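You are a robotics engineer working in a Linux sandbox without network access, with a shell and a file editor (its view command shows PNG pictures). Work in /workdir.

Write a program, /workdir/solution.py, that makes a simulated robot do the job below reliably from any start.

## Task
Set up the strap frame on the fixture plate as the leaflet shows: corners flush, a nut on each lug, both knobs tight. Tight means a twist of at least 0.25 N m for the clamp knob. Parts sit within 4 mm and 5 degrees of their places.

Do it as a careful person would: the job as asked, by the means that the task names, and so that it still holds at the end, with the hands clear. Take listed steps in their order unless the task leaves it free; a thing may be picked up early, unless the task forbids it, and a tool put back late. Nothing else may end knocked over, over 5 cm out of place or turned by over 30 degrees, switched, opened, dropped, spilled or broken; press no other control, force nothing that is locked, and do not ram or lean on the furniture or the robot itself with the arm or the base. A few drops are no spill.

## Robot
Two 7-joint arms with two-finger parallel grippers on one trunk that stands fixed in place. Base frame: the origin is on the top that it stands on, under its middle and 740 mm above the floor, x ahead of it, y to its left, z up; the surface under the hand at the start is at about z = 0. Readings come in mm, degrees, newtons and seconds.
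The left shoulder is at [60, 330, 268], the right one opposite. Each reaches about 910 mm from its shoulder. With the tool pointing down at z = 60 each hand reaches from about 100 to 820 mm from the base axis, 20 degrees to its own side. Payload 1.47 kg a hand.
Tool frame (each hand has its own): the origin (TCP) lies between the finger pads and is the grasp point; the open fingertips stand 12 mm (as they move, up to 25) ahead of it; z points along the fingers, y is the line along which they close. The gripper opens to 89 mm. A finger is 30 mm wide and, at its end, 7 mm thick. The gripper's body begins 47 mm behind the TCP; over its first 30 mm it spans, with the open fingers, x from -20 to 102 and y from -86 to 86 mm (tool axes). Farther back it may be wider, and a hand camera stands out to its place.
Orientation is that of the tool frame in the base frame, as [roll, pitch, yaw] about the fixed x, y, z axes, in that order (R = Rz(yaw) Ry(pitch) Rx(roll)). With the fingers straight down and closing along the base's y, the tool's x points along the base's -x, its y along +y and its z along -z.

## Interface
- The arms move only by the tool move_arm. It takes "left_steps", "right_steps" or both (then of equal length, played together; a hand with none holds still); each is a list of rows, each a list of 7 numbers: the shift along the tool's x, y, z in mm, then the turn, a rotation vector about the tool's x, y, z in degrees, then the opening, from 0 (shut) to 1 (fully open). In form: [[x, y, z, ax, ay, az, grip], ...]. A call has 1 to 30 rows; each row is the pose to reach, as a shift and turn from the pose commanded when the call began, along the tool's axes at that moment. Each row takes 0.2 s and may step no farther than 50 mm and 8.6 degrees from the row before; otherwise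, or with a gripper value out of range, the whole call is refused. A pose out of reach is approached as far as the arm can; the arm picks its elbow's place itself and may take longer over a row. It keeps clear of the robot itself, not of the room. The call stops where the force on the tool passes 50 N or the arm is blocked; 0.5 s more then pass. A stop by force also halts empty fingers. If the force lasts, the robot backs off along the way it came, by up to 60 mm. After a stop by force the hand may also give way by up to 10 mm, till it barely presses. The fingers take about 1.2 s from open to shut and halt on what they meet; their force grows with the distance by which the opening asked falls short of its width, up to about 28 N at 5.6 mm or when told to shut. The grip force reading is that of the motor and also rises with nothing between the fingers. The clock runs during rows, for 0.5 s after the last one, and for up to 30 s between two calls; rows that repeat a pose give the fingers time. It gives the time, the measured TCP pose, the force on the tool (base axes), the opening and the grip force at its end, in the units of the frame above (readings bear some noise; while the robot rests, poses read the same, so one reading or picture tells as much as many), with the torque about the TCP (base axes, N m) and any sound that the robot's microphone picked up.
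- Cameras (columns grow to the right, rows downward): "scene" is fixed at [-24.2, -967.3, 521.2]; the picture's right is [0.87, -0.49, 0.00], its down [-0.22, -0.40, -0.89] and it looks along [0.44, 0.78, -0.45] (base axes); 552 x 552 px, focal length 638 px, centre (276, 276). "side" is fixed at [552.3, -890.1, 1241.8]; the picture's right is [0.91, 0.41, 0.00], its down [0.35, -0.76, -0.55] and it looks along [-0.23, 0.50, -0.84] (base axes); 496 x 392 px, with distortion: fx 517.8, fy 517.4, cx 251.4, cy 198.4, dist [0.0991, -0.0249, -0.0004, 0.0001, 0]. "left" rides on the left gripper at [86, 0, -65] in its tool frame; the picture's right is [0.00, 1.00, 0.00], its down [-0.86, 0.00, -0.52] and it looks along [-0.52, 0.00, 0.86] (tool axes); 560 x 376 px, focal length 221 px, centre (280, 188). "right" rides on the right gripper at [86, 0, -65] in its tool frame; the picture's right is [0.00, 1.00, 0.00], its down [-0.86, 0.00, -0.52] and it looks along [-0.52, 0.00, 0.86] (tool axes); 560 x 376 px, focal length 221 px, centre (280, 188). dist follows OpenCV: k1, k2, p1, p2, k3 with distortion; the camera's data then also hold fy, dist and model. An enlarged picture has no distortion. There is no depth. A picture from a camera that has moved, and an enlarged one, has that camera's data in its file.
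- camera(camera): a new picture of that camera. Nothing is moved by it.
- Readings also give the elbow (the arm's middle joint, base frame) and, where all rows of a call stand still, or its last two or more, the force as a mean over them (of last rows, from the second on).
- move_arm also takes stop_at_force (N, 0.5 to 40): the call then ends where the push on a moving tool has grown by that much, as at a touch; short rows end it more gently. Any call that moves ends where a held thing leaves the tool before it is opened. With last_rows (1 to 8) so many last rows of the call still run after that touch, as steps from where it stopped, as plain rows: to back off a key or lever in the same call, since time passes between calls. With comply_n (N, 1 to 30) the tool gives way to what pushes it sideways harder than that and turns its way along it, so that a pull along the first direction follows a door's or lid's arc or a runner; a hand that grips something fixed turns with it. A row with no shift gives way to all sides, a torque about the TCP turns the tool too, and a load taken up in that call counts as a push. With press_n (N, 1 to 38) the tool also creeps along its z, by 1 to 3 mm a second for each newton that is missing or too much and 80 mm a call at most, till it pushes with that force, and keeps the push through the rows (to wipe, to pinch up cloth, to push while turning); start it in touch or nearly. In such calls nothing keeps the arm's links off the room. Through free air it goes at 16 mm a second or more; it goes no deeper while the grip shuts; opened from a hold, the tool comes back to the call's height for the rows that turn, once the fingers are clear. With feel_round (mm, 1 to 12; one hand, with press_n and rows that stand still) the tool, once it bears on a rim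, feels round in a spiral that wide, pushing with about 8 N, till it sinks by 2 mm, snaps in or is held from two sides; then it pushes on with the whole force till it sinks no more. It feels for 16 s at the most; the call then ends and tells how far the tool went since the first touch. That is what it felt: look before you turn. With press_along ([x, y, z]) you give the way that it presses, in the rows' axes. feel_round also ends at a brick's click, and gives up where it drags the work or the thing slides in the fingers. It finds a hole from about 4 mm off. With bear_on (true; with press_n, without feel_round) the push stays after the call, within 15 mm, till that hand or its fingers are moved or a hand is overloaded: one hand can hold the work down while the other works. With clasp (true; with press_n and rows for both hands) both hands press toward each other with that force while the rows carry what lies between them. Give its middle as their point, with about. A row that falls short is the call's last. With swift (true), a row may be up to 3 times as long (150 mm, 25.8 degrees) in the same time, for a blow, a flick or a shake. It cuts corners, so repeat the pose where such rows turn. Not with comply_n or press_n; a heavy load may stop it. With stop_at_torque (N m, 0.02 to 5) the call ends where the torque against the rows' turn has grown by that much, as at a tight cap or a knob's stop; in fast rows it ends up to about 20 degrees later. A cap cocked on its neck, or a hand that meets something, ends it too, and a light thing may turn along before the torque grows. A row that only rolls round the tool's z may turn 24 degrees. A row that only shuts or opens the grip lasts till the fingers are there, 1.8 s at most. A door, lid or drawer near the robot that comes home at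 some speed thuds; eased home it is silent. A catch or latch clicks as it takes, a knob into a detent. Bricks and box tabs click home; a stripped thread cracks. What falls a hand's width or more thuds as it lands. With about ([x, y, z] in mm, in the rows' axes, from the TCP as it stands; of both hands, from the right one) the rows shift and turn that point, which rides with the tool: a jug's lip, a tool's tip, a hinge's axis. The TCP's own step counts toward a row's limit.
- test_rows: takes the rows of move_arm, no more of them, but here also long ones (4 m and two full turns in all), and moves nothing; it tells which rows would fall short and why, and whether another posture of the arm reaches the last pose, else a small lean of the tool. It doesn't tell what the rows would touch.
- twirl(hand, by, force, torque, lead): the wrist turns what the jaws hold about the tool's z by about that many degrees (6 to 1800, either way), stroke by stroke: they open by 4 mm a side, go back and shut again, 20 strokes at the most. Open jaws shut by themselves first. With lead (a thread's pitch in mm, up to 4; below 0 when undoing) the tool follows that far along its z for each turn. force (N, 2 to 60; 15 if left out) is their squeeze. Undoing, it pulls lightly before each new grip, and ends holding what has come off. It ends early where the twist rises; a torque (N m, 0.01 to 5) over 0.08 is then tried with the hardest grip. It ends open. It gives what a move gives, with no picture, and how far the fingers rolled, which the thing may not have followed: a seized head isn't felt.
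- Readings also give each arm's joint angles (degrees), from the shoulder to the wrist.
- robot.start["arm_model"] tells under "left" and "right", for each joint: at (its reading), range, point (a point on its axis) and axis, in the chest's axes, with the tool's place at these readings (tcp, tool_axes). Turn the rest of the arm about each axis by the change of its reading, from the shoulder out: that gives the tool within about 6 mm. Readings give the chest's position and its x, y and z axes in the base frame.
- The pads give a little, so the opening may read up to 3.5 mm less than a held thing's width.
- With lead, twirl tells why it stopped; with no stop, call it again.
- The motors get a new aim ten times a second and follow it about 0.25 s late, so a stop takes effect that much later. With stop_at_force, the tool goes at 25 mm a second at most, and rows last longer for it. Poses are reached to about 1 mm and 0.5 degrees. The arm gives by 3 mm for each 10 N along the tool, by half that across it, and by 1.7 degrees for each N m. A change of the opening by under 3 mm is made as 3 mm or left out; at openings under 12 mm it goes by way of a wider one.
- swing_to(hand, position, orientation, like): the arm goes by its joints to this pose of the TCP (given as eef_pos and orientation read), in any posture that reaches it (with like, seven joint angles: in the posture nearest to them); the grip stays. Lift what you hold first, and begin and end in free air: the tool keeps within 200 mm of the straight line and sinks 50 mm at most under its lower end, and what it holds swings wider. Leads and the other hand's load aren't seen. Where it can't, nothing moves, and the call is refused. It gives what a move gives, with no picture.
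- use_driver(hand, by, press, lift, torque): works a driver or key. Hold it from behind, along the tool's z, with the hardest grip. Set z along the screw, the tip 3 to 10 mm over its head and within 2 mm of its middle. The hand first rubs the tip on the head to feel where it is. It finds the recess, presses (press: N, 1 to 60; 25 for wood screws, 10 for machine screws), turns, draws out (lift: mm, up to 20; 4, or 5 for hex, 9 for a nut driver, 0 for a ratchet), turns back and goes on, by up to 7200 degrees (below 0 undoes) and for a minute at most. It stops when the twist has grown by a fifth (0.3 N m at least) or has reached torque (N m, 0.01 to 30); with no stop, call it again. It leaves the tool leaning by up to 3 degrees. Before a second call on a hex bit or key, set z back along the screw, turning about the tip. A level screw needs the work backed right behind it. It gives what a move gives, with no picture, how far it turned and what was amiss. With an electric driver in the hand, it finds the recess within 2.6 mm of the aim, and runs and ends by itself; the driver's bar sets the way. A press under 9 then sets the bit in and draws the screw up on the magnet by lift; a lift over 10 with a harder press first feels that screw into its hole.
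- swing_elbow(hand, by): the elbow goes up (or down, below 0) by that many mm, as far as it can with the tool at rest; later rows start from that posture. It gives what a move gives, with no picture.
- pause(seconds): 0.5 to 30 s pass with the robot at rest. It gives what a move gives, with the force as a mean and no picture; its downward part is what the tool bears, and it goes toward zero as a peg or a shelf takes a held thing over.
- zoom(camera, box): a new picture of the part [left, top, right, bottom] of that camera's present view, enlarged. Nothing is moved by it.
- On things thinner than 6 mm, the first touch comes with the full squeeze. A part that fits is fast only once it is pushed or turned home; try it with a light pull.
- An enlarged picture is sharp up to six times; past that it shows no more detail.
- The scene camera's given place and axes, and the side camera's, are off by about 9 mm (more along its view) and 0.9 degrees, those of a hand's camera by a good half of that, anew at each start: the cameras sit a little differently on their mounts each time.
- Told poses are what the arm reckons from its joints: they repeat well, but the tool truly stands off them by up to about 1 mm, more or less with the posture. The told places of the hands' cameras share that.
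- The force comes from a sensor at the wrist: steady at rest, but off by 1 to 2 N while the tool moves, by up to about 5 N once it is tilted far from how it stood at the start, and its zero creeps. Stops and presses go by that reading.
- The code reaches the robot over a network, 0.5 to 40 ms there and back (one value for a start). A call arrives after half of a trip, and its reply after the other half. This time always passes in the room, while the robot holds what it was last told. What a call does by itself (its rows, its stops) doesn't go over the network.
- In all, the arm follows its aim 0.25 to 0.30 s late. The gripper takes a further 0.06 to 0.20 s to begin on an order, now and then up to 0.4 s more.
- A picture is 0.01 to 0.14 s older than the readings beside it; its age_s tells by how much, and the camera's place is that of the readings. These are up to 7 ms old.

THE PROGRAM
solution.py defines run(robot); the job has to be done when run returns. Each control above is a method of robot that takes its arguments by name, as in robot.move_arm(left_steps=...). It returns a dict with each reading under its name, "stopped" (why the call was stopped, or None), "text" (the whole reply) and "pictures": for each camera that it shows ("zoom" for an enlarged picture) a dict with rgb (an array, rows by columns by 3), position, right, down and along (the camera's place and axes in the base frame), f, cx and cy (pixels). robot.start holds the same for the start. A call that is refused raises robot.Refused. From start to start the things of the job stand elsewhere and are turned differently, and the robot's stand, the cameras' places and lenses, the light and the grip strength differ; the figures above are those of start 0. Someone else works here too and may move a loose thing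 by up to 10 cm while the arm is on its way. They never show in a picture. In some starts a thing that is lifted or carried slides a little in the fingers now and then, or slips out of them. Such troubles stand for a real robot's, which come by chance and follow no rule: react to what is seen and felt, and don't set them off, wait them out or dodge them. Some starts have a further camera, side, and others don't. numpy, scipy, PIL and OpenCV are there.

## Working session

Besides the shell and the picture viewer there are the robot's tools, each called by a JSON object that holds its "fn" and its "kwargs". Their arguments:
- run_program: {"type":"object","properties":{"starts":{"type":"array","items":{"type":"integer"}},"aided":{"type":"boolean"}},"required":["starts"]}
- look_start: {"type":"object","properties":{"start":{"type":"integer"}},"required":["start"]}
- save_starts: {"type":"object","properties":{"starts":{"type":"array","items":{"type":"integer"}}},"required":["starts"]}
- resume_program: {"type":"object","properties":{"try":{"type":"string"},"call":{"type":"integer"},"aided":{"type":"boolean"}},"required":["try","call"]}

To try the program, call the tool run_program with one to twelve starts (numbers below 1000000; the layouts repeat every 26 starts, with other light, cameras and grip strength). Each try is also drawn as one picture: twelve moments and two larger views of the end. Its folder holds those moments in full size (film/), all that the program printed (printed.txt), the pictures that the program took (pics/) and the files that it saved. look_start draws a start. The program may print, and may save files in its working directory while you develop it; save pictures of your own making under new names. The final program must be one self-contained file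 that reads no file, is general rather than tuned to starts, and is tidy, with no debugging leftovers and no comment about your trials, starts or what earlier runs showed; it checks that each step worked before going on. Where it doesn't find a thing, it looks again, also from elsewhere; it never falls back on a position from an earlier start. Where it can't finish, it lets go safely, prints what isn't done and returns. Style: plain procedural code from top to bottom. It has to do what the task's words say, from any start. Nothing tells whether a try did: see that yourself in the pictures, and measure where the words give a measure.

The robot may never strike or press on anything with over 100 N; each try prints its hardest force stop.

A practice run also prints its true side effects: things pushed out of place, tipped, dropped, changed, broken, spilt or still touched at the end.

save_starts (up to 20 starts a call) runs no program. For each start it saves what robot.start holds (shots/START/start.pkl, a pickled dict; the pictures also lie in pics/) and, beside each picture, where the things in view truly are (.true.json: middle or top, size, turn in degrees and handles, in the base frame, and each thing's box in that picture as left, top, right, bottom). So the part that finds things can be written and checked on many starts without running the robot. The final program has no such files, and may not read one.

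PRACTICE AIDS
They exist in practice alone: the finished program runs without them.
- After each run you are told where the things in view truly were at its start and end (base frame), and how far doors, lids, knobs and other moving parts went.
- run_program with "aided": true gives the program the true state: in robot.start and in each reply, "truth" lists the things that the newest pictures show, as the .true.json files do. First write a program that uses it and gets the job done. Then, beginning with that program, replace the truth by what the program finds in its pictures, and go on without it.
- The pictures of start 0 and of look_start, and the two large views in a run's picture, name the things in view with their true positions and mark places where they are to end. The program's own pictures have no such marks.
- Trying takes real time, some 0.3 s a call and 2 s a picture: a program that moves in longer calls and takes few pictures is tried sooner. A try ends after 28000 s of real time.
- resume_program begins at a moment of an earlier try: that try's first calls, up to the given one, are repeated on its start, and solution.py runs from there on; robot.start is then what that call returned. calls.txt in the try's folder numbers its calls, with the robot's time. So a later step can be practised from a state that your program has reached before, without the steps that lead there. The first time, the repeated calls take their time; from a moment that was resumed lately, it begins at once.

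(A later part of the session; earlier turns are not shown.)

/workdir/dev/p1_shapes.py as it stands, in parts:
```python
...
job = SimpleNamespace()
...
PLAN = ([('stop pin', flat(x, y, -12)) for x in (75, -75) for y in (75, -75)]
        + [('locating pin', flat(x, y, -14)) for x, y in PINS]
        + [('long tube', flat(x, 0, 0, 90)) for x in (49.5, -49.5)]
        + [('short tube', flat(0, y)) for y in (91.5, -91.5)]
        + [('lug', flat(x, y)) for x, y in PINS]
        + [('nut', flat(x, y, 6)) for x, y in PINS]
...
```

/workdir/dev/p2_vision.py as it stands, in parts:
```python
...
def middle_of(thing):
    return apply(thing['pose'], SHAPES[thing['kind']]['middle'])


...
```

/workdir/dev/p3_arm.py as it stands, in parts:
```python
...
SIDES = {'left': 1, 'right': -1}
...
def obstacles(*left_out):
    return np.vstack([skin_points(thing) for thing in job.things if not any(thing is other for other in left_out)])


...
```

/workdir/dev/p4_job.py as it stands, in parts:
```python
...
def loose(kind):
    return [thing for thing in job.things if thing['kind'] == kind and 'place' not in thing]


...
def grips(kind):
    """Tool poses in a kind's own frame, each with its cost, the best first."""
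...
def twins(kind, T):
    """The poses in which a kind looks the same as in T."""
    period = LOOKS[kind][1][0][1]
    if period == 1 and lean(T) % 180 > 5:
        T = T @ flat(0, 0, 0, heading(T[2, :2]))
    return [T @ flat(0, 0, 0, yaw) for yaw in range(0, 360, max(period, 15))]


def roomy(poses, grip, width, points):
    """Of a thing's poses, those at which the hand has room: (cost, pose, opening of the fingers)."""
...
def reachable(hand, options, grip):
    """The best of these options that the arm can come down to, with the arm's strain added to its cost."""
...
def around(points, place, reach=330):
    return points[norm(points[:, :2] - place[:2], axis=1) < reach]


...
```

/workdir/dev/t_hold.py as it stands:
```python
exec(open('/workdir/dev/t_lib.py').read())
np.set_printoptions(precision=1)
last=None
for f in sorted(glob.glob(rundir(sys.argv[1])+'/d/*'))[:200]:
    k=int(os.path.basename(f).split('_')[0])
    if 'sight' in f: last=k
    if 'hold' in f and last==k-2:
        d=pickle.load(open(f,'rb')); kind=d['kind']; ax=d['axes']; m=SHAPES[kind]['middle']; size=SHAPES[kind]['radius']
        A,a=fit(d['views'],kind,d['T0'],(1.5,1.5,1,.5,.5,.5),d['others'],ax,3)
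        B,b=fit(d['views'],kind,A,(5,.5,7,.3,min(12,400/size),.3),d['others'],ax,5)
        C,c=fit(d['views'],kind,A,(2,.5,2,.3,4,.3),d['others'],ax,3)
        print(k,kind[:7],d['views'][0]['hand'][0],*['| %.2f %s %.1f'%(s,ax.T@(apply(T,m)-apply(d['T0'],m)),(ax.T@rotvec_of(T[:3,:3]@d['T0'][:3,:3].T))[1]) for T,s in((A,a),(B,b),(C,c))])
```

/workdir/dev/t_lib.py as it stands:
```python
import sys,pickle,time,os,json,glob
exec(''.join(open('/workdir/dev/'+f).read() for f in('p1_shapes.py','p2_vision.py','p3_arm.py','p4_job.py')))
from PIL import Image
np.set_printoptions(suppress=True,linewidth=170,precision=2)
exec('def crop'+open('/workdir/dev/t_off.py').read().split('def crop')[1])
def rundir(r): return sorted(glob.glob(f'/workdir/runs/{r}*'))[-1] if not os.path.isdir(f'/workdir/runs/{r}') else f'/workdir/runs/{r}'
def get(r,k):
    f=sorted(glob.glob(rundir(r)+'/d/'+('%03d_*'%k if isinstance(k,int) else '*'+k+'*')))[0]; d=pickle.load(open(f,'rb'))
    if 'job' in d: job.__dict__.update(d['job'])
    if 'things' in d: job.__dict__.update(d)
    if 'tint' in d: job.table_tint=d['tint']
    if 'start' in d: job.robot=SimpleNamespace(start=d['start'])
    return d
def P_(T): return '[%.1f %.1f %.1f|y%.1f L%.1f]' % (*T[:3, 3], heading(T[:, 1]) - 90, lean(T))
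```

View /workdir/m2.png

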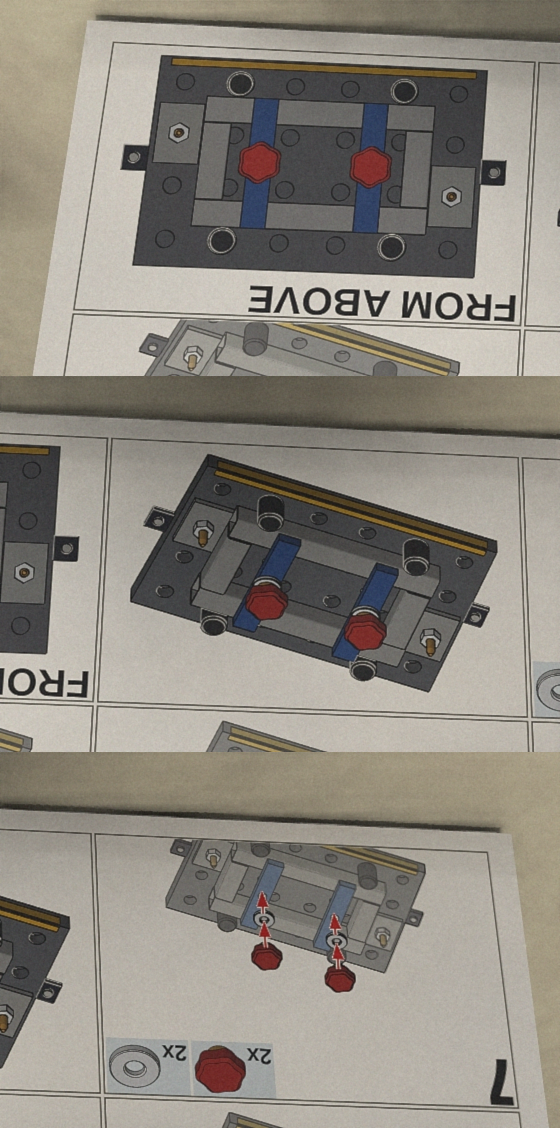

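```bash
cd /workdir; export OMP_NUM_THREADS=1; python dev/t_hold.py 012 | cut -c1-60; grep -E "calibrate|plate_here|in_place" runs/012_start2/say.txt | cut -c1-150
```

```text
8 stop pi r | 0.80 [-0.5  0.3  0.1] 0.0 | 0.80 [-0.6  0.3  0
15 stop pi r | 0.85 [ 1.  -0.5 -0.1] -0.0 | 0.85 [ 1.1 -0.5 
22 stop pi l | 0.80 [-0.4  0.1 -0.5] -0.1 | 0.73 [ 3.2  0.2 
31 stop pi r | 0.88 [ 1.  -0.2  0.5] 0.0 | 0.88 [ 1.  -0.2  
45 stop pi r | 0.76 [-2.2  0.7 -0.4] 0.1 | 0.78 [-2.5  0.7 -
59 stop pi r | 0.83 [-2.4  1.3 -0.5] 0.1 | 0.82 [-2.5  1.3 -
73 stop pi r | 0.84 [-2.3  0.7 -0.5] 0.1 | 0.85 [-2.5  0.7 -
84 locatin r | 0.95 [ 1.  -0.4 -1. ] -0.1 | 0.95 [ 1.4 -0.3 
97 locatin r | 0.69 [ 0.3 -1.6 -0.1] 0.0 | 0.69 [-0.6 -1.7  
104 long tu l | 0.70 [-0.3 -0.2 -0.2] 0.1 | 0.80 [-1.3 -0.4 
112 long tu l | 0.71 [-0.4  0.1 -0. ] -0.0 | 0.72 [-2.3  0.1
119 short t l | 0.81 [ 0.6 -0.2 -1.1] -0.3 | 0.81 [ 0.6 -0.2
126 short t l | 0.83 [ 0.  -0.4 -0.8] -0.3 | 0.83 [ 0.  -0.4
133 lug r | 0.73 [1.4 1.  0.6] 0.2 | 0.75 [1.5 1.  0.5] 0.4 
146 lug r | 0.87 [1.3 0.6 0.7] 0.2 | 0.88 [1.5 0.5 0.6] 0.3 
160 lug r | 0.84 [0.7 0.7 0.7] 0.3 | 0.87 [0.9 0.7 0.5] 0.7 
174 lug r | 0.86 [1.1 1.3 0.7] 0.2 | 0.86 [1.1 1.3 0.7] 0.2 
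188 lug r | 0.87 [1.1 1.1 1. ] 0.1 | 0.87 [1.1 1.1 1. ] 0.2 
  50    35 calibrate 8 [330.9 -119.7 18.0|y-0.0 L0.0] [ 0.9 -1.4  6.9] 1
 101    72 calibrate 8 [331.5 -118.9 18.1|y-0.0 L0.0] [4.3 2.5 1.7] 2
 116   170    fit 7 plate_here plate share 0.92 d [ 0.  -0.5  0.2] [ 0.1  0.1 -0. ]
 123   177    fit 10 in_place stop pin share 0.87 d [-0.  -0.6 -0. ] [ 0.  0. -1.]
 142   202    fit 14 plate_here plate share 0.95 d [-0.1 -0.4  0.3] [0.  0.  0.1]
 149   226    fit 17 in_place stop pin share 0.92 d [-0.1 -0.1  0. ] [0.  0.  0.5]
 174   254    fit 21 plate_here plate share 0.82 d [ 0.  -0.2  0.1] [ 0. -0.  0.]
 184   263    fit 26 in_place stop pin share 0.95 d [-0.2  0.3 -0. ] [ 0.   0.  -0.4]
 208   293    fit 30 plate_here plate share 0.94 d [ 0.  -0.2 -0.1] [ 0. -0.  0.]
 278   360    fit 44 plate_here plate share 0.85 d [ 0.1  0.  -0.1] [0.1 0.1 0. ]
 348   423    fit 58 plate_here plate share 0.85 d [0.1 0.1 0. ] [0.  0.1 0. ]
 417   485    fit 72 plate_here plate share 0.85 d [ 0.2 -0.1  0. ] [0.1 0.1 0. ]
 433   510    fit 79 in_place stop pin share 0.79 d [-0.2 -0.5  0. ] [ 0.   0.  -0.5]
 448   557    fit 83 plate_here plate share 0.91 d [-0.5 -0.6  0. ] [0. 0. 0.]
 467   577    fit 92 in_place locating pin share 0.81 d [-0.6 -1.3  0. ] [ 0.   0.  -1.2]
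 482   589    fit 96 plate_here plate share 0.93 d [-0.1  0.  -0. ] [ 0.1 -0.  -0. ]
 488   595    fit 99 in_place locating pin share 0.78 d [ 0.4 -0.4  0. ] [ 0.   0.  -0.3]
 510   612    fit 103 plate_here plate share 0.88 d [ 0.1  0.3 -0.7] [ 0.2 -0.1  0. ]
 516   618    fit 106 in_place long tube share 0.80 d [ 0.1 -1.7 -0. ] [0.  0.  0.6]
 560   667    fit 111 plate_here plate share 0.92 d [ 1.   0.5 -1.4] [ 0.1 -0.1  0.1]
 566   676    fit 114 in_place long tube share 0.82 d [ 1.1 -1.  -0. ] [0.  0.  0.1]
 581   691    fit 118 plate_here plate share 0.87 d [0.2 0.1 0.3] [-0.  -0.1 -0. ]
 588   705    fit 121 in_place short tube share 0.84 d [-1.5 -0.6 -0. ] [ 0.   0.  -0.2]
 603   718    fit 125 plate_here plate share 0.89 d [ 0.2 -0.2  0.5] [ 0. -0.  0.]
 610   730    fit 128 in_place short tube share 0.81 d [ 1.1 -2.4 -0. ] [ 0.   0.  -0.2]
 634   756    fit 132 plate_here plate share 0.94 d [ 0.  -0.5 -0.2] [ 0.1 -0.   0. ]
 652   781    fit 141 in_place lug share 0.73 d [-0.  -1.1  0. ] [ 0.   0.  -0.2]
 667   798    fit 145 plate_here plate share 0.93 d [ 0.1 -0.1 -0.2] [ 0. -0.  0.]
 740   880    fit 159 plate_here plate share 0.92 d [-0.2 -0.3 -0.3] [ 0. -0.  0.]
 813   953    fit 173 plate_here plate share 0.94 d [ 0.2 -0.2 -0.1] [0. 0. 0.]
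 886  1034    fit 187 plate_here plate share 0.94 d [ 0.2 -0.3 -0.2] [ 0. -0.  0.]
```

```bash
cd /workdir; sed -n 34,135p runs/012_start2/say.txt | cut -c1-190
```

```text
 101   118 STEP stop pin [75. 75.] 4
 101   145 plan stop pin [217.6 -358.5 0.0|y-4.0 L0.0] -> [406.2 -44.3 6.1|y-0.0 L0.0] right cost 3.7 pick [225.0 -359.0 44.7|y-184.0 L24.0] place [411.5 -39.1 50.7|y-135.0 L24.0] open 39/39
 102   160       swing r [ 251.  -360.6  150.1] F [-0.4  0.2  0.4] w 0.0 20.7 t133   
 105   161       move_ r [ 251.  -360.5  150. ] F [-0.6  0.4  0.4] w 44.9 0.0 t136   
 106   161    fit 5 sight stop pin share 0.76 d [ 0.3 -0.3  0. ] [ 0.  0. 11.]
 107   162       move_ r [ 225.  -359.1   80.3] F [-0.4  0.2  0.6] w 44.9 0.1 t137   
 108   162    fit 6 sight stop pin share 0.65 d [ 0.3 -0.1  0. ] [0.  0.  0.2]
 109   163       move_ r [ 225.5 -359.2   80.1] F [-0.5  0.2  0.6] w 38.8 0.1 t138   
 110   165       move_ r [ 225.9 -359.2   44.6] F [-0.3  0.4  0.4] w 38.8 0.1 t142 {'stop_at_force': 4}  
 111   166       move_ r [ 225.6 -359.1   44.5] F [-0.6  0.3  0.6] w 24.8 28.0 t143   
 112   167       move_ r [ 251.7 -361.2  150.1] F [-0.6  0.3 -1.4] w 24.8 28.1 t145   
 113   169       swing r [426.5 -24.8 149.6] F [-0.4  0.3 -1.2] w 24.8 27.5 t148   
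 116   170    fit 7 plate_here plate share 0.92 d [ 0.  -0.5  0.2] [ 0.1  0.1 -0. ]
 117   171    fit 8 check_hold stop pin share 0.56 d [-0.3  0.3 -0.1] [-0. -0.  0.]
 117   171    fit 9 check_hold stop pin share 0.77 d [0.1 0.1 0.3] [-0.  -5.9 -0. ]
 118   172       move_ r [410.  -40.   68.4] F [-0.5  0.5 -1.1] w 24.8 27.4 t152   
 119   173       move_ r [409.6 -41.1  61.4] F [-0.9 -0.1 -0.2] w 24.8 28.1 t153 {'stop_at_force': 8} stopped in row 6 (right hand): the force on the tool changed by as much as was asked; th
 120   176       move_ r [410.4 -40.7  51.5] F [-0.3 -0.2  0.4] w 24.8 27.7 t156 {'press_n': 12, 'feel_round': 4, 'press_along': [0.31564903694710245, 0.0016561002188435897, 0.94887456642405
 120   176    TEXT ["right joints allow a turn about the tool's z of: [220.0, -210.0]", 'the right tool went since the first touch: [0.2, 0.0, -10.5]', 'stopped in row 1 (right hand): it san
 121   176       move_ r [410.4 -40.7  51.4] F [-0.5  0.1  0.2] w 38.8 0.0 t157   
 122   177       move_ r [423.5 -28.  149.9] F [-0.4  0.3  0.2] w 38.8 0.0 t159   
 123   177    fit 10 in_place stop pin share 0.87 d [-0.  -0.6 -0. ] [ 0.  0. -1.]
 123   177 STEP stop pin [ 75. -75.] 11
 123   183 plan stop pin [104.6 -515.7 0.0|y6.9 L0.0] -> [406.2 -194.3 6.1|y-0.0 L0.0] right cost 2.4 pick [105.0 -518.7 41.9|y-263.1 L12.0] place [409.0 -193.6 48.0|y-165.0 L12.0] open 39/3
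 124   187       swing r [ 381.2 -442.   187.9] F [-0.4  0.3  0.1] w 38.8 0.1 t167   
 126   188       swing r [ 106.6 -531.4  149.4] F [-0.6  0.4  0.3] w 38.8 0.0 t170   
 129   189       move_ r [ 106.9 -531.5  149.5] F [-0.5  0.2  0.3] w 44.9 0.0 t172   
 130   190    fit 12 sight stop pin share 0.85 d [ 0.5 -0.8  0. ] [0. 0. 3.]
 131   190       move_ r [ 105.9 -518.5   79.8] F [-0.3  0.8 -0.1] w 44.9 0.0 t173   
 132   191    fit 13 sight stop pin share 0.76 d [-0.  -0.4  0. ] [0.  0.  4.3]
 133   192       move_ r [ 106.1 -519.8   79.9] F [-0.5  0.3 -0.1] w 38.8 0.2 t174   
 134   194       move_ r [ 106.2 -519.5   41.8] F [-0.6  0.4  0.1] w 38.8 0.1 t178 {'stop_at_force': 4}  
 135   195       move_ r [ 106.2 -519.5   41.9] F [-0.4  0.6  0.3] w 24.8 28.4 t180   
 136   196       move_ r [ 107.9 -532.4  150.1] F [-0.4  0.2 -1.3] w 24.8 27.6 t181   
 137   199       swing r [ 319.9 -468.6  166.5] F [-0.6  0.3 -1.2] w 24.8 28.0 t184   
 139   201       swing r [ 419.2 -190.9  150. ] F [-0.5  0.3 -1.1] w 24.8 28.1 t187   
 142   202    fit 14 plate_here plate share 0.95 d [-0.1 -0.4  0.3] [0.  0.  0.1]
 143   203    fit 15 check_hold stop pin share 0.68 d [ 0.3 -0.5  0.3] [-0. -0.  0.]
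 143   203    fit 16 check_hold stop pin share 0.59 d [ 4.9 -0.  -3.7] [  0.  -11.5   0. ]
 144   205       move_ r [ 408.6 -194.5   65.7] F [-0.5  0.3 -1.1] w 24.8 28.8 t190   
 145   207       move_ r [ 408.5 -193.8   57.6] F [-0.7  0.2 -1. ] w 24.8 27.8 t192 {'stop_at_force': 8} stopped in row 6 (right hand): the force on the tool changed by as much as was asked;
 146   223       move_ r [ 407.2 -194.7   47.9] F [-1.7 -0.2  6.9] w 24.5 27.7 t210 {'press_n': 12, 'feel_round': 4, 'press_along': [0.21303038627497656, -0.0017052653558372842, 0.9770440863
 146   223    TEXT ["right joints allow a turn about the tool's z of: [170.0, -180.0]", 'the right tool went since the first touch: [-1.6, -0.7, -0.4]'] [-0.13, -0.05, 0.01] [16.6, 8.1, 4.2,
 147   224       move_ r [ 407.2 -194.8   47.9] F [-0.4  0.5  0.1] w 38.8 0.1 t211   
 148   225       move_ r [ 416.8 -192.3  146.5] F [-0.4  0.5  0. ] w 38.8 0.2 t213   
 149   226    fit 17 in_place stop pin share 0.92 d [-0.1 -0.1  0. ] [0.  0.  0.5]
 149   226 STEP stop pin [-75.  75.] 18
 149   231 plan stop pin [184.3 -168.1 0.0|y-4.6 L0.0] -> [256.2 -44.2 6.1|y-0.0 L0.0] left cost 1.8 pick [183.7 -165.2 41.9|y-259.6 L12.0] place [254.8 -41.7 48.0|y-240.0 L12.0] open 39/39
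 150   234       move_ r [ 417.4 -192.   149.8] F [-0.2  0.4  0. ] w 38.8 0.0 t219   
 151   234       move_ r [ 417.4 -192.   149.7] F [-0.4  0.6 -0.1] w 0.0 23.0 t221   
 152   236       swing r [ 401.6 -524.2  248.3] F [-0.3  0.3 -0.1] w 0.0 22.1 t224   
 154   238       swing r [ 121.6 -699.7  347.4] F [-0.4  0.3 -0.2] w 0.0 22.3 t227   
 156   241       swing l [440.1 535.2 283.7] F [ 0.4 -0.1  0.6] w 0.0 22.2 t231   
 158   243       swing l [491.3 138.5 216.9] F [-0.3  0.   0.5] w 0.0 21.9 t234   
 160   244       swing l [ 182.3 -151.3  150. ] F [-0.8  0.5  0.4] w 0.0 22.0 t237   
 163   246       move_ l [ 181.3 -152.5  149.9] F [-0.8  0.6  0.4] w 45.2 0.1 t241   
 164   247    fit 19 sight stop pin share 0.75 d [-0.7 -1.   0. ] [ 0.   0.  -4.2]
 165   247       move_ l [ 182.7 -166.8   80.1] F [-1.   0.4  0.8] w 45.2 0.1 t242   
 166   248    fit 20 sight stop pin share 0.68 d [ 0.3 -0.2  0. ] [ 0.   0.  -0.9]
 167   248       move_ l [ 183.2 -166.2   80.1] F [-0.7  0.2  0.2] w 39.1 0.2 t243   
 168   250       move_ l [ 183.9 -166.2   42.5] F [-0.9  0.4  0.5] w 39.1 0.0 t247 {'stop_at_force': 4}  
 169   251       move_ l [ 183.8 -166.2   42.5] F [-1.1  0.4  0.6] w 24.8 28.3 t248   
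 170   252       move_ l [ 180.7 -152.2  149.6] F [-0.8  0.2 -1.2] w 24.8 27.5 t250   
 171   253       swing l [249.2 -31.  150. ] F [-0.6  0.3 -0.6] w 24.8 27.9 t251   
 174   254    fit 21 plate_here plate share 0.82 d [ 0.  -0.2  0.1] [ 0. -0.  0.]
 175   255    fit 22 check_hold stop pin share 0.67 d [-0.2  0.1 -0.1] [-0.  0. -0.]
 175   255    fit 23 check_hold stop pin share 0.85 d [ 1.4  0.1 -1.4] [ 0.  -3.5 -0. ]
 176   256       move_ l [253.6 -40.2  63.3] F [-0.8  0.3 -1. ] w 24.8 27.8 t254   
 177   257       move_ l [253.4 -40.9  49.2] F [-0.9 -1.3 -0.6] w 24.8 27.9 t256 {'stop_at_force': 8} stopped in row 8 (left hand): the force on the tool changed by as much as was asked; the
 178   258       move_ l [252.9 -39.2  70.2] F [-0.7  0.  -1.2] w 24.8 27.6 t257   
 179   258    fit 24 check_hold stop pin share 0.72 d [ 0.  -0.1  0.1] [ 0. -0.  0.]
 179   259    fit 25 check_hold stop pin share 0.59 d [-3.5  0.1  3.9] [ 0.  14.7 -0. ]
 180   259       move_ l [253.2 -39.3  63.9] F [-0.8  0.4 -0.8] w 24.8 28.2 t258   
 181   261       move_ l [253.6 -40.9  48.6] F [-1.2  0.4  0.6] w 24.8 27.9 t261 {'stop_at_force': 8} stopped in row 8 (left hand): the force on the tool changed by as much as was asked; the
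 182   261       move_ l [253.6 -40.9  48.5] F [-1.1  0.6  0.3] w 39.1 0.1 t262   
 183   262       move_ l [245.5 -26.1 149.9] F [-0.8  0.2  0.3] w 39.1 0.1 t263   
 184   263    fit 26 in_place stop pin share 0.95 d [-0.2  0.3 -0. ] [ 0.   0.  -0.4]
 184   263 STEP stop pin [-75. -75.] 27
 184   269 plan stop pin [356.9 -592.5 -0.0|y4.0 L0.0] -> [256.2 -194.2 6.1|y-0.0 L0.0] right cost 2.3 pick [359.1 -594.4 41.9|y-221.0 L12.0] place [258.3 -192.2 48.0|y-135.0 L12.0] open 39/
 185   272       move_ l [245.8 -26.2 149.8] F [-0.8  0.4  0.4] w 0.0 21.9 t271   
 186   274       swing l [457.7 225.9 209.1] F [-0.1  0.1  0.1] w 0.0 22.5 t274   
 188   276       swing l [397.9 549.4 276.8] F [0.4 0.2 0.8] w 0.0 22.0 t278   
 190   278       swing l [119.5 699.8 348. ] F [0.1 0.  0.7] w 0.0 21.6 t280   
 192   280       swing r [ 368.6 -604.3  150.1] F [-0.1  0.6 -0.1] w 0.0 22.5 t285   
 195   281       move_ r [ 368.5 -604.1  149.9] F [-0.1  0.5 -0.1] w 45.6 0.0 t287   
 196   282    fit 28 sight stop pin share 0.83 d [ 0.8 -1.5  0. ] [ 0.   0.  -8.1]
 197   283       move_ r [ 359.9 -596.4   80.2] F [-0.2  0.4  0.1] w 45.6 0.2 t288   
 198   283    fit 29 sight stop pin share 0.75 d [-0.3  0.1  0. ] [0.  0.  1.7]
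 199   284       move_ r [ 359.6 -596.2   79.9] F [-0.3  0.6  0.2] w 38.4 0.0 t290   
 200   286       move_ r [ 359.3 -596.1   41.9] F [-0.5  0.8  0.1] w 38.4 0.0 t294 {'stop_at_force': 4}  
 201   287       move_ r [ 359.3 -596.    41.9] F [-0.5  0.5  0.5] w 24.8 27.7 t295   
 202   288       move_ r [ 369.7 -604.9  150.1] F [-0.1  0.5 -1.3] w 24.8 28.2 t297   
 203   290       swing r [ 391.3 -350.2  161.9] F [-0.1  0.4 -1.1] w 24.8 28.2 t298   
 205   291       swing r [ 265.6 -184.6  149.9] F [-0.2  0.5 -1.1] w 24.8 28.4 t301   
 208   293    fit 30 plate_here plate share 0.94 d [ 0.  -0.2 -0.1] [ 0. -0.  0.]
 209   293    fit 31 check_hold stop pin share 0.41 d [ 0.6 -0.2  0.2] [ 0.  0. -0.]
 209   293    fit 32 check_hold stop pin share 0.90 d [ 2.2  0.1 -1. ] [ 0.  -6.4  0. ]
 210   295       move_ r [ 254.5 -196.1   64.7] F [ 0.1  0.8 -1.1] w 24.8 28.2 t304   
 211   297       move_ r [ 255.4 -195.4   51.3] F [ 0.8  1.6 -3.1] w 24.8 27.5 t306 {'stop_at_force': 8} stopped in row 8 (right hand): the force on the tool changed by as much as was asked;
 212   298       move_ r [ 255.4 -196.4   71.9] F [-0.4  0.6 -1.2] w 24.8 27.6 t308   
 213   298    fit 33 check_hold stop pin share 0.82 d [0.6 0.3 0.2] [-0.  0.  0.]
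 213   298    fit 34 check_hold stop pin share 0.85 d [-0.2 -0.   0.3] [-0.   1.7  0. ]
```

```bash
cd /workdir; export OMP_NUM_THREADS=1; cat > dev/t_plan.py <<'E'
exec(open('/workdir/dev/t_lib.py').read())
get('012','stock'); get('012',27)
thing=loose('stop pin')[0]; kind='stop pin'
points=obstacles(thing); goals=twins(kind, job.things[0]['pose']@PLAN[3][1]); starts=twins(kind,thing['pose'])
here, there = around(points, middle_of(thing)), around(points, goals[0][:3, 3])
for cost,grip in grips(kind)[:12]:
    t=time.time()
    picks=roomy(starts,grip,25,here); places=roomy(goals,grip,25,there); t1=time.time()
    r=[(reachable(h,picks,grip),reachable(h,places,grip)) for h in SIDES]
    print('%.2f'%cost,P_(grip),len(picks),len(places),min([p[0] for p in picks],default=0).__round__(2),min([p[0] for p in places],default=0).__round__(2),[[x and round(x[0],2) for x in y] for y in r],round(t1-t,1),round(time.time()-t1,1))
E
python dev/t_plan.py
```

```text
0.00 [0.0 0.0 42.2|y0.0 L180.0] 24 24 0.09 0.16 [[None, np.float64(0.53)], [np.float64(0.1), None]] 0.7 0.2
0.55 [0.0 0.0 46.2|y0.0 L180.0] 24 24 0.09 0.12 [[None, np.float64(0.49)], [np.float64(0.09), None]] 0.7 0.2
0.62 [5.0 0.0 42.2|y0.0 L180.0] 24 24 0.09 0.16 [[None, np.float64(0.54)], [np.float64(0.1), None]] 0.7 0.2
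0.62 [-5.0 0.0 42.2|y0.0 L180.0] 24 24 0.09 0.16 [[None, np.float64(0.53)], [np.float64(0.1), None]] 0.7 0.2
0.95 [0.0 0.0 49.2|y0.0 L180.0] 24 24 0.09 0.11 [[None, np.float64(0.48)], [np.float64(0.09), None]] 0.7 0.2
1.00 [3.0 0.0 41.9|y0.0 L168.0] 24 24 0.1 0.23 [[None, np.float64(0.65)], [np.float64(0.26), np.float64(1.18)]] 0.7 0.2
1.00 [-3.0 0.0 41.9|y0.0 L168.0] 24 24 0.1 0.24 [[None, np.float64(0.62)], [np.float64(0.1), np.float64(0.96)]] 0.7 0.2
1.12 [9.0 0.0 42.2|y0.0 L180.0] 24 24 0.09 0.16 [[None, np.float64(0.54)], [np.float64(0.1), np.float64(1.31)]] 0.7 0.2
1.12 [-9.0 0.0 42.2|y0.0 L180.0] 24 24 0.09 0.16 [[None, np.float64(0.52)], [np.float64(0.1), np.float64(1.17)]] 0.7 0.2
1.17 [5.0 0.0 46.2|y0.0 L180.0] 24 24 0.09 0.12 [[None, np.float64(0.5)], [np.float64(0.09), np.float64(1.43)]] 0.7 0.2
1.17 [-5.0 0.0 46.2|y0.0 L180.0] 24 24 0.09 0.12 [[None, np.float64(0.49)], [np.float64(0.09), np.float64(1.13)]] 0.7 0.2
1.55 [3.8 0.0 45.8|y0.0 L168.0] 24 24 0.09 0.15 [[None, np.float64(0.55)], [np.float64(0.26), np.float64(1.07)]] 0.7 0.2
```

```bash
cd /workdir; grep -o "stopped in row.*" runs/012_start2/say.txt | sed 's/row [0-9]*/row N/; s/(left/(right/' | cut -c1-420 | sort | uniq -c | sort -rn | head; sed -n 400,445p runs/012_start2/say.txt | cut -c1-170
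```

```text
     53 stopped in row N (right hand): the force on the tool changed by as much as was asked; the commanded pose now lies on the row's line, as far along as the tool got 
      8 stopped in row N (right hand): it sank and bears again, or is held from two sides; the commanded pose is now the measured one 
      1 stopped in row N (right hand): it sank and bears again, or is held from two sides; the commanded pose is now the measured one'] [0.07, 0.05, 0.0] [51.9, 13.2, 1.0, 132.8, 0.1, 34.0, 52.6]
      1 stopped in row N (right hand): it sank and bears again, or is held from two sides; the commanded pose is now the measured one'] [0.04, 0.04, 0.01] [62.0, 38.0, 1.9, 93.0, -2.5, 48.8, 65.0]
      1 stopped in row N (right hand): it sank and bears again, or is held from two sides; the commanded pose is now the measured one'] [-0.1, -0.01, -0.01] [33.8, -21.0, -1.9, 171.9, 5.8, 33.4, -153.5]
      1 stopped in row N (right hand): it sank and bears again, or is held from two sides; the commanded pose is now the measured one'] [-0.09, -0.06, -0.03] [34.5, -21.3, 0.2, 170.6, -0.7, 36.1, -9.2]
      1 stopped in row N (right hand): it sank and bears again, or is held from two sides; the commanded pose is now the measured one'] [-0.05, -0.09, 0.04] [38.9, 25.1, 1.5, 112.6, -2.4, 60.5, -2.8]
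      1 stopped in row N (right hand): it sank and bears again, or is held from two sides; the commanded pose is now the measured one'] [-0.04, -0.02, -0.02] [31.3, -32.6, 5.4, 178.8, 2.0, 29.9, -144.7]
      1 stopped in row N (right hand): it sank and bears again, or is held from two sides; the commanded pose is now the measured one'] [-0.03, -0.1, 0.06] [45.9, 37.0, 1.9, 95.0, 0.9, 81.4, 2.7]
      1 stopped in row N (right hand): it sank and bears again, or is held from two sides; the commanded pose is now the measured one'] [-0.03, -0.09, 0.01] [32.4, -16.0, -3.3, 165.1, 8.3, 41.8, -157.6]
 565   675       move_ l [ 282.  -119.5  147.2] F [ 0.3 -0.1  0.6] w 38.4 0.0 t758   
 566   676    fit 114 in_place long tube share 0.82 d [ 1.1 -1.  -0. ] [0.  0.  0.1]
 566   676 STEP short tube [ 0.  91.5] 115
 566   677 plan short tube [506.5 -36.1 0.0|y-266.8 L0.0] -> [331.3 -27.8 18.1|y-0.0 L0.0] left cost 2.1 pick [506.5 -36.1 35.7|y-266.8 L0.0] place [331.3 -27.8 53.8|y-18
 567   679       swing l [505.8 -37.3 149.7] F [ 0.1 -0.2  0.9] w 38.4 0.1 t762   
 570   680       move_ l [506.3 -36.1 149.8] F [ 0.5 -0.3  0.6] w 44.5 0.1 t764   
 571   681    fit 116 sight short tube share 0.66 d [-0.  -0.6 -0. ] [ 0.   0.  -0.1]
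 572   681       move_ l [506.1 -36.4  62.9] F [0.5 0.  0.4] w 44.5 0.1 t766   
 573   682    fit 117 sight short tube share 0.77 d [-0.1 -0.1  0. ] [0. 0. 0.]
 574   683       move_ l [506.1 -36.7  62.8] F [ 0.4 -0.2  0.5] w 38.4 0.0 t767   
 575   684       move_ l [506.5 -36.8  35.9] F [-0.1 -0.2  0.9] w 38.4 0.1 t770 {'stop_at_force': 4}  
 576   685       move_ l [506.5 -36.8  35.8] F [-0.1  0.   0.9] w 24.8 27.6 t771   
 577   687       move_ l [505.7 -36.5 150.2] F [ 0.2 -0.1 -0.6] w 24.8 27.8 t772   
 578   690       swing l [331.1 -27.3 149.9] F [ 0.3 -0.3  0. ] w 24.8 28.3 t775   
 581   691    fit 118 plate_here plate share 0.87 d [0.2 0.1 0.3] [-0.  -0.1 -0. ]
 582   691    fit 119 check_hold short tube share 0.73 d [ 0.2 -0.2 -0.2] [0.  0.1 0. ]
 582   692    fit 120 check_hold short tube share 0.53 d [-7.1  0.3  5.7] [ 0.  -5.6 -0. ]
 583   693       move_ l [331.5 -27.9  83.6] F [ 0.3 -0.1  0. ] w 24.8 27.5 t778   
 584   695       move_ l [331.  -28.4  78.5] F [0.  0.3 1.4] w 24.8 27.9 t780 {'stop_at_force': 8} stopped in row 6 (left hand): the force on the tool changed by as much 
 585   703       move_ l [330.1 -28.9  53.3] F [ 0.5 -0.1  1.1] w 24.8 28.1 t786 {'press_n': 12, 'feel_round': 4, 'press_along': [-0.005235963831419579, -0.00174530444136
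 585   703    TEXT ["left joints allow a turn about the tool's z of: [270.0, -130.0]", 'the left tool went since the first touch: [-1.4, 0.4, -25.0]', 'stopped in row 1 (
 586   704       move_ l [330.  -28.9  53.2] F [ 0.4 -0.2  0.7] w 39.1 0.2 t787   
 587   705       move_ l [330.7 -29.  150.3] F [ 0.2 -0.3  0.8] w 39.1 0.1 t789   
 588   705    fit 121 in_place short tube share 0.84 d [-1.5 -0.6 -0. ] [ 0.   0.  -0.2]
 588   705 STEP short tube [  0.  -91.5] 122
 588   706 plan short tube [492.5 237.6 0.0|y62.9 L0.0] -> [331.2 -210.8 18.1|y-0.0 L0.0] left cost 2.2 pick [492.5 237.6 35.7|y-117.1 L0.0] place [331.2 -210.8 53.8|y-18
 589   708       swing l [492.6 238.4 149.8] F [ 0.2 -0.1  0.9] w 39.1 0.1 t792   [ 18.  -0. -18.   0.   0.  -0.  -0.]
 592   709       move_ l [492.4 237.8 149.7] F [ 0.3 -0.1  0.9] w 45.2 0.0 t794   
 593   710    fit 123 sight short tube share 0.61 d [ 0.2 -0.  -0. ] [ 0.   0.  -0.1]
 594   710       move_ l [493.  237.9  62.8] F [0.2 0.2 0.8] w 45.2 0.1 t795   
 595   711    fit 124 sight short tube share 0.68 d [-0.3  0.1  0. ] [ 0.  0. -0.]
 596   712       move_ l [492.5 238.1  63. ] F [ 0.3 -0.3  0.7] w 39.1 0.1 t797   
 597   713       move_ l [492.1 237.6  36. ] F [0.4 0.  0.9] w 39.1 0.1 t800 {'stop_at_force': 4}  
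 598   714       move_ l [492.1 237.6  36.2] F [ 0.7 -0.2  1.1] w 24.8 27.5 t801   
 599   715       move_ l [491.5 237.6 150.4] F [ 0.2 -0.1 -0.3] w 24.8 27.6 t803   
 600   717       swing l [ 329.7 -211.3  149.9] F [ 0.3 -0.7 -0.2] w 24.8 27.9 t804   
 603   718    fit 125 plate_here plate share 0.89 d [ 0.2 -0.2  0.5] [ 0. -0.  0.]
 604   719    fit 126 check_hold short tube share 0.75 d [-0.2 -0.3 -0.2] [-0.  0. -0.]
 604   719    fit 127 check_hold short tube share 0.83 d [ 0.3  0.  -0.6] [-0.  -0.3 -0. ]
 605   720       move_ l [ 331.1 -211.9   85. ] F [ 0.5 -0.1  0.1] w 24.8 27.9 t807   
 606   722       move_ l [ 331.9 -212.9   78.8] F [0.3 0.1 0.9] w 24.8 28.0 t809 {'stop_at_force': 8} stopped in row 6 (left hand): the force on the tool changed by as mu
 607   728       move_ l [ 332.5 -214.    54.2] F [0.4 0.  1.3] w 24.8 27.8 t815 {'press_n': 12, 'feel_round': 4, 'press_along': [0.0034906514152237317, -0.00174531773276
 607   728    TEXT ["left joints allow a turn about the tool's z of: [270.0, -140.0]", 'the left tool went since the first touch: [1.0, -1.6, -24.7]', 'stopped in row 1 (
 608   729       move_ l [ 332.5 -214.    54.1] F [ 0.1 -0.1  0.9] w 39.1 0.1 t816   
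 609   730       move_ l [ 332.1 -214.2  150.5] F [0.3 0.  0.9] w 39.4 0.1 t818   
 610   730    fit 128 in_place short tube share 0.81 d [ 1.1 -2.4 -0. ] [ 0.   0.  -0.2]
```

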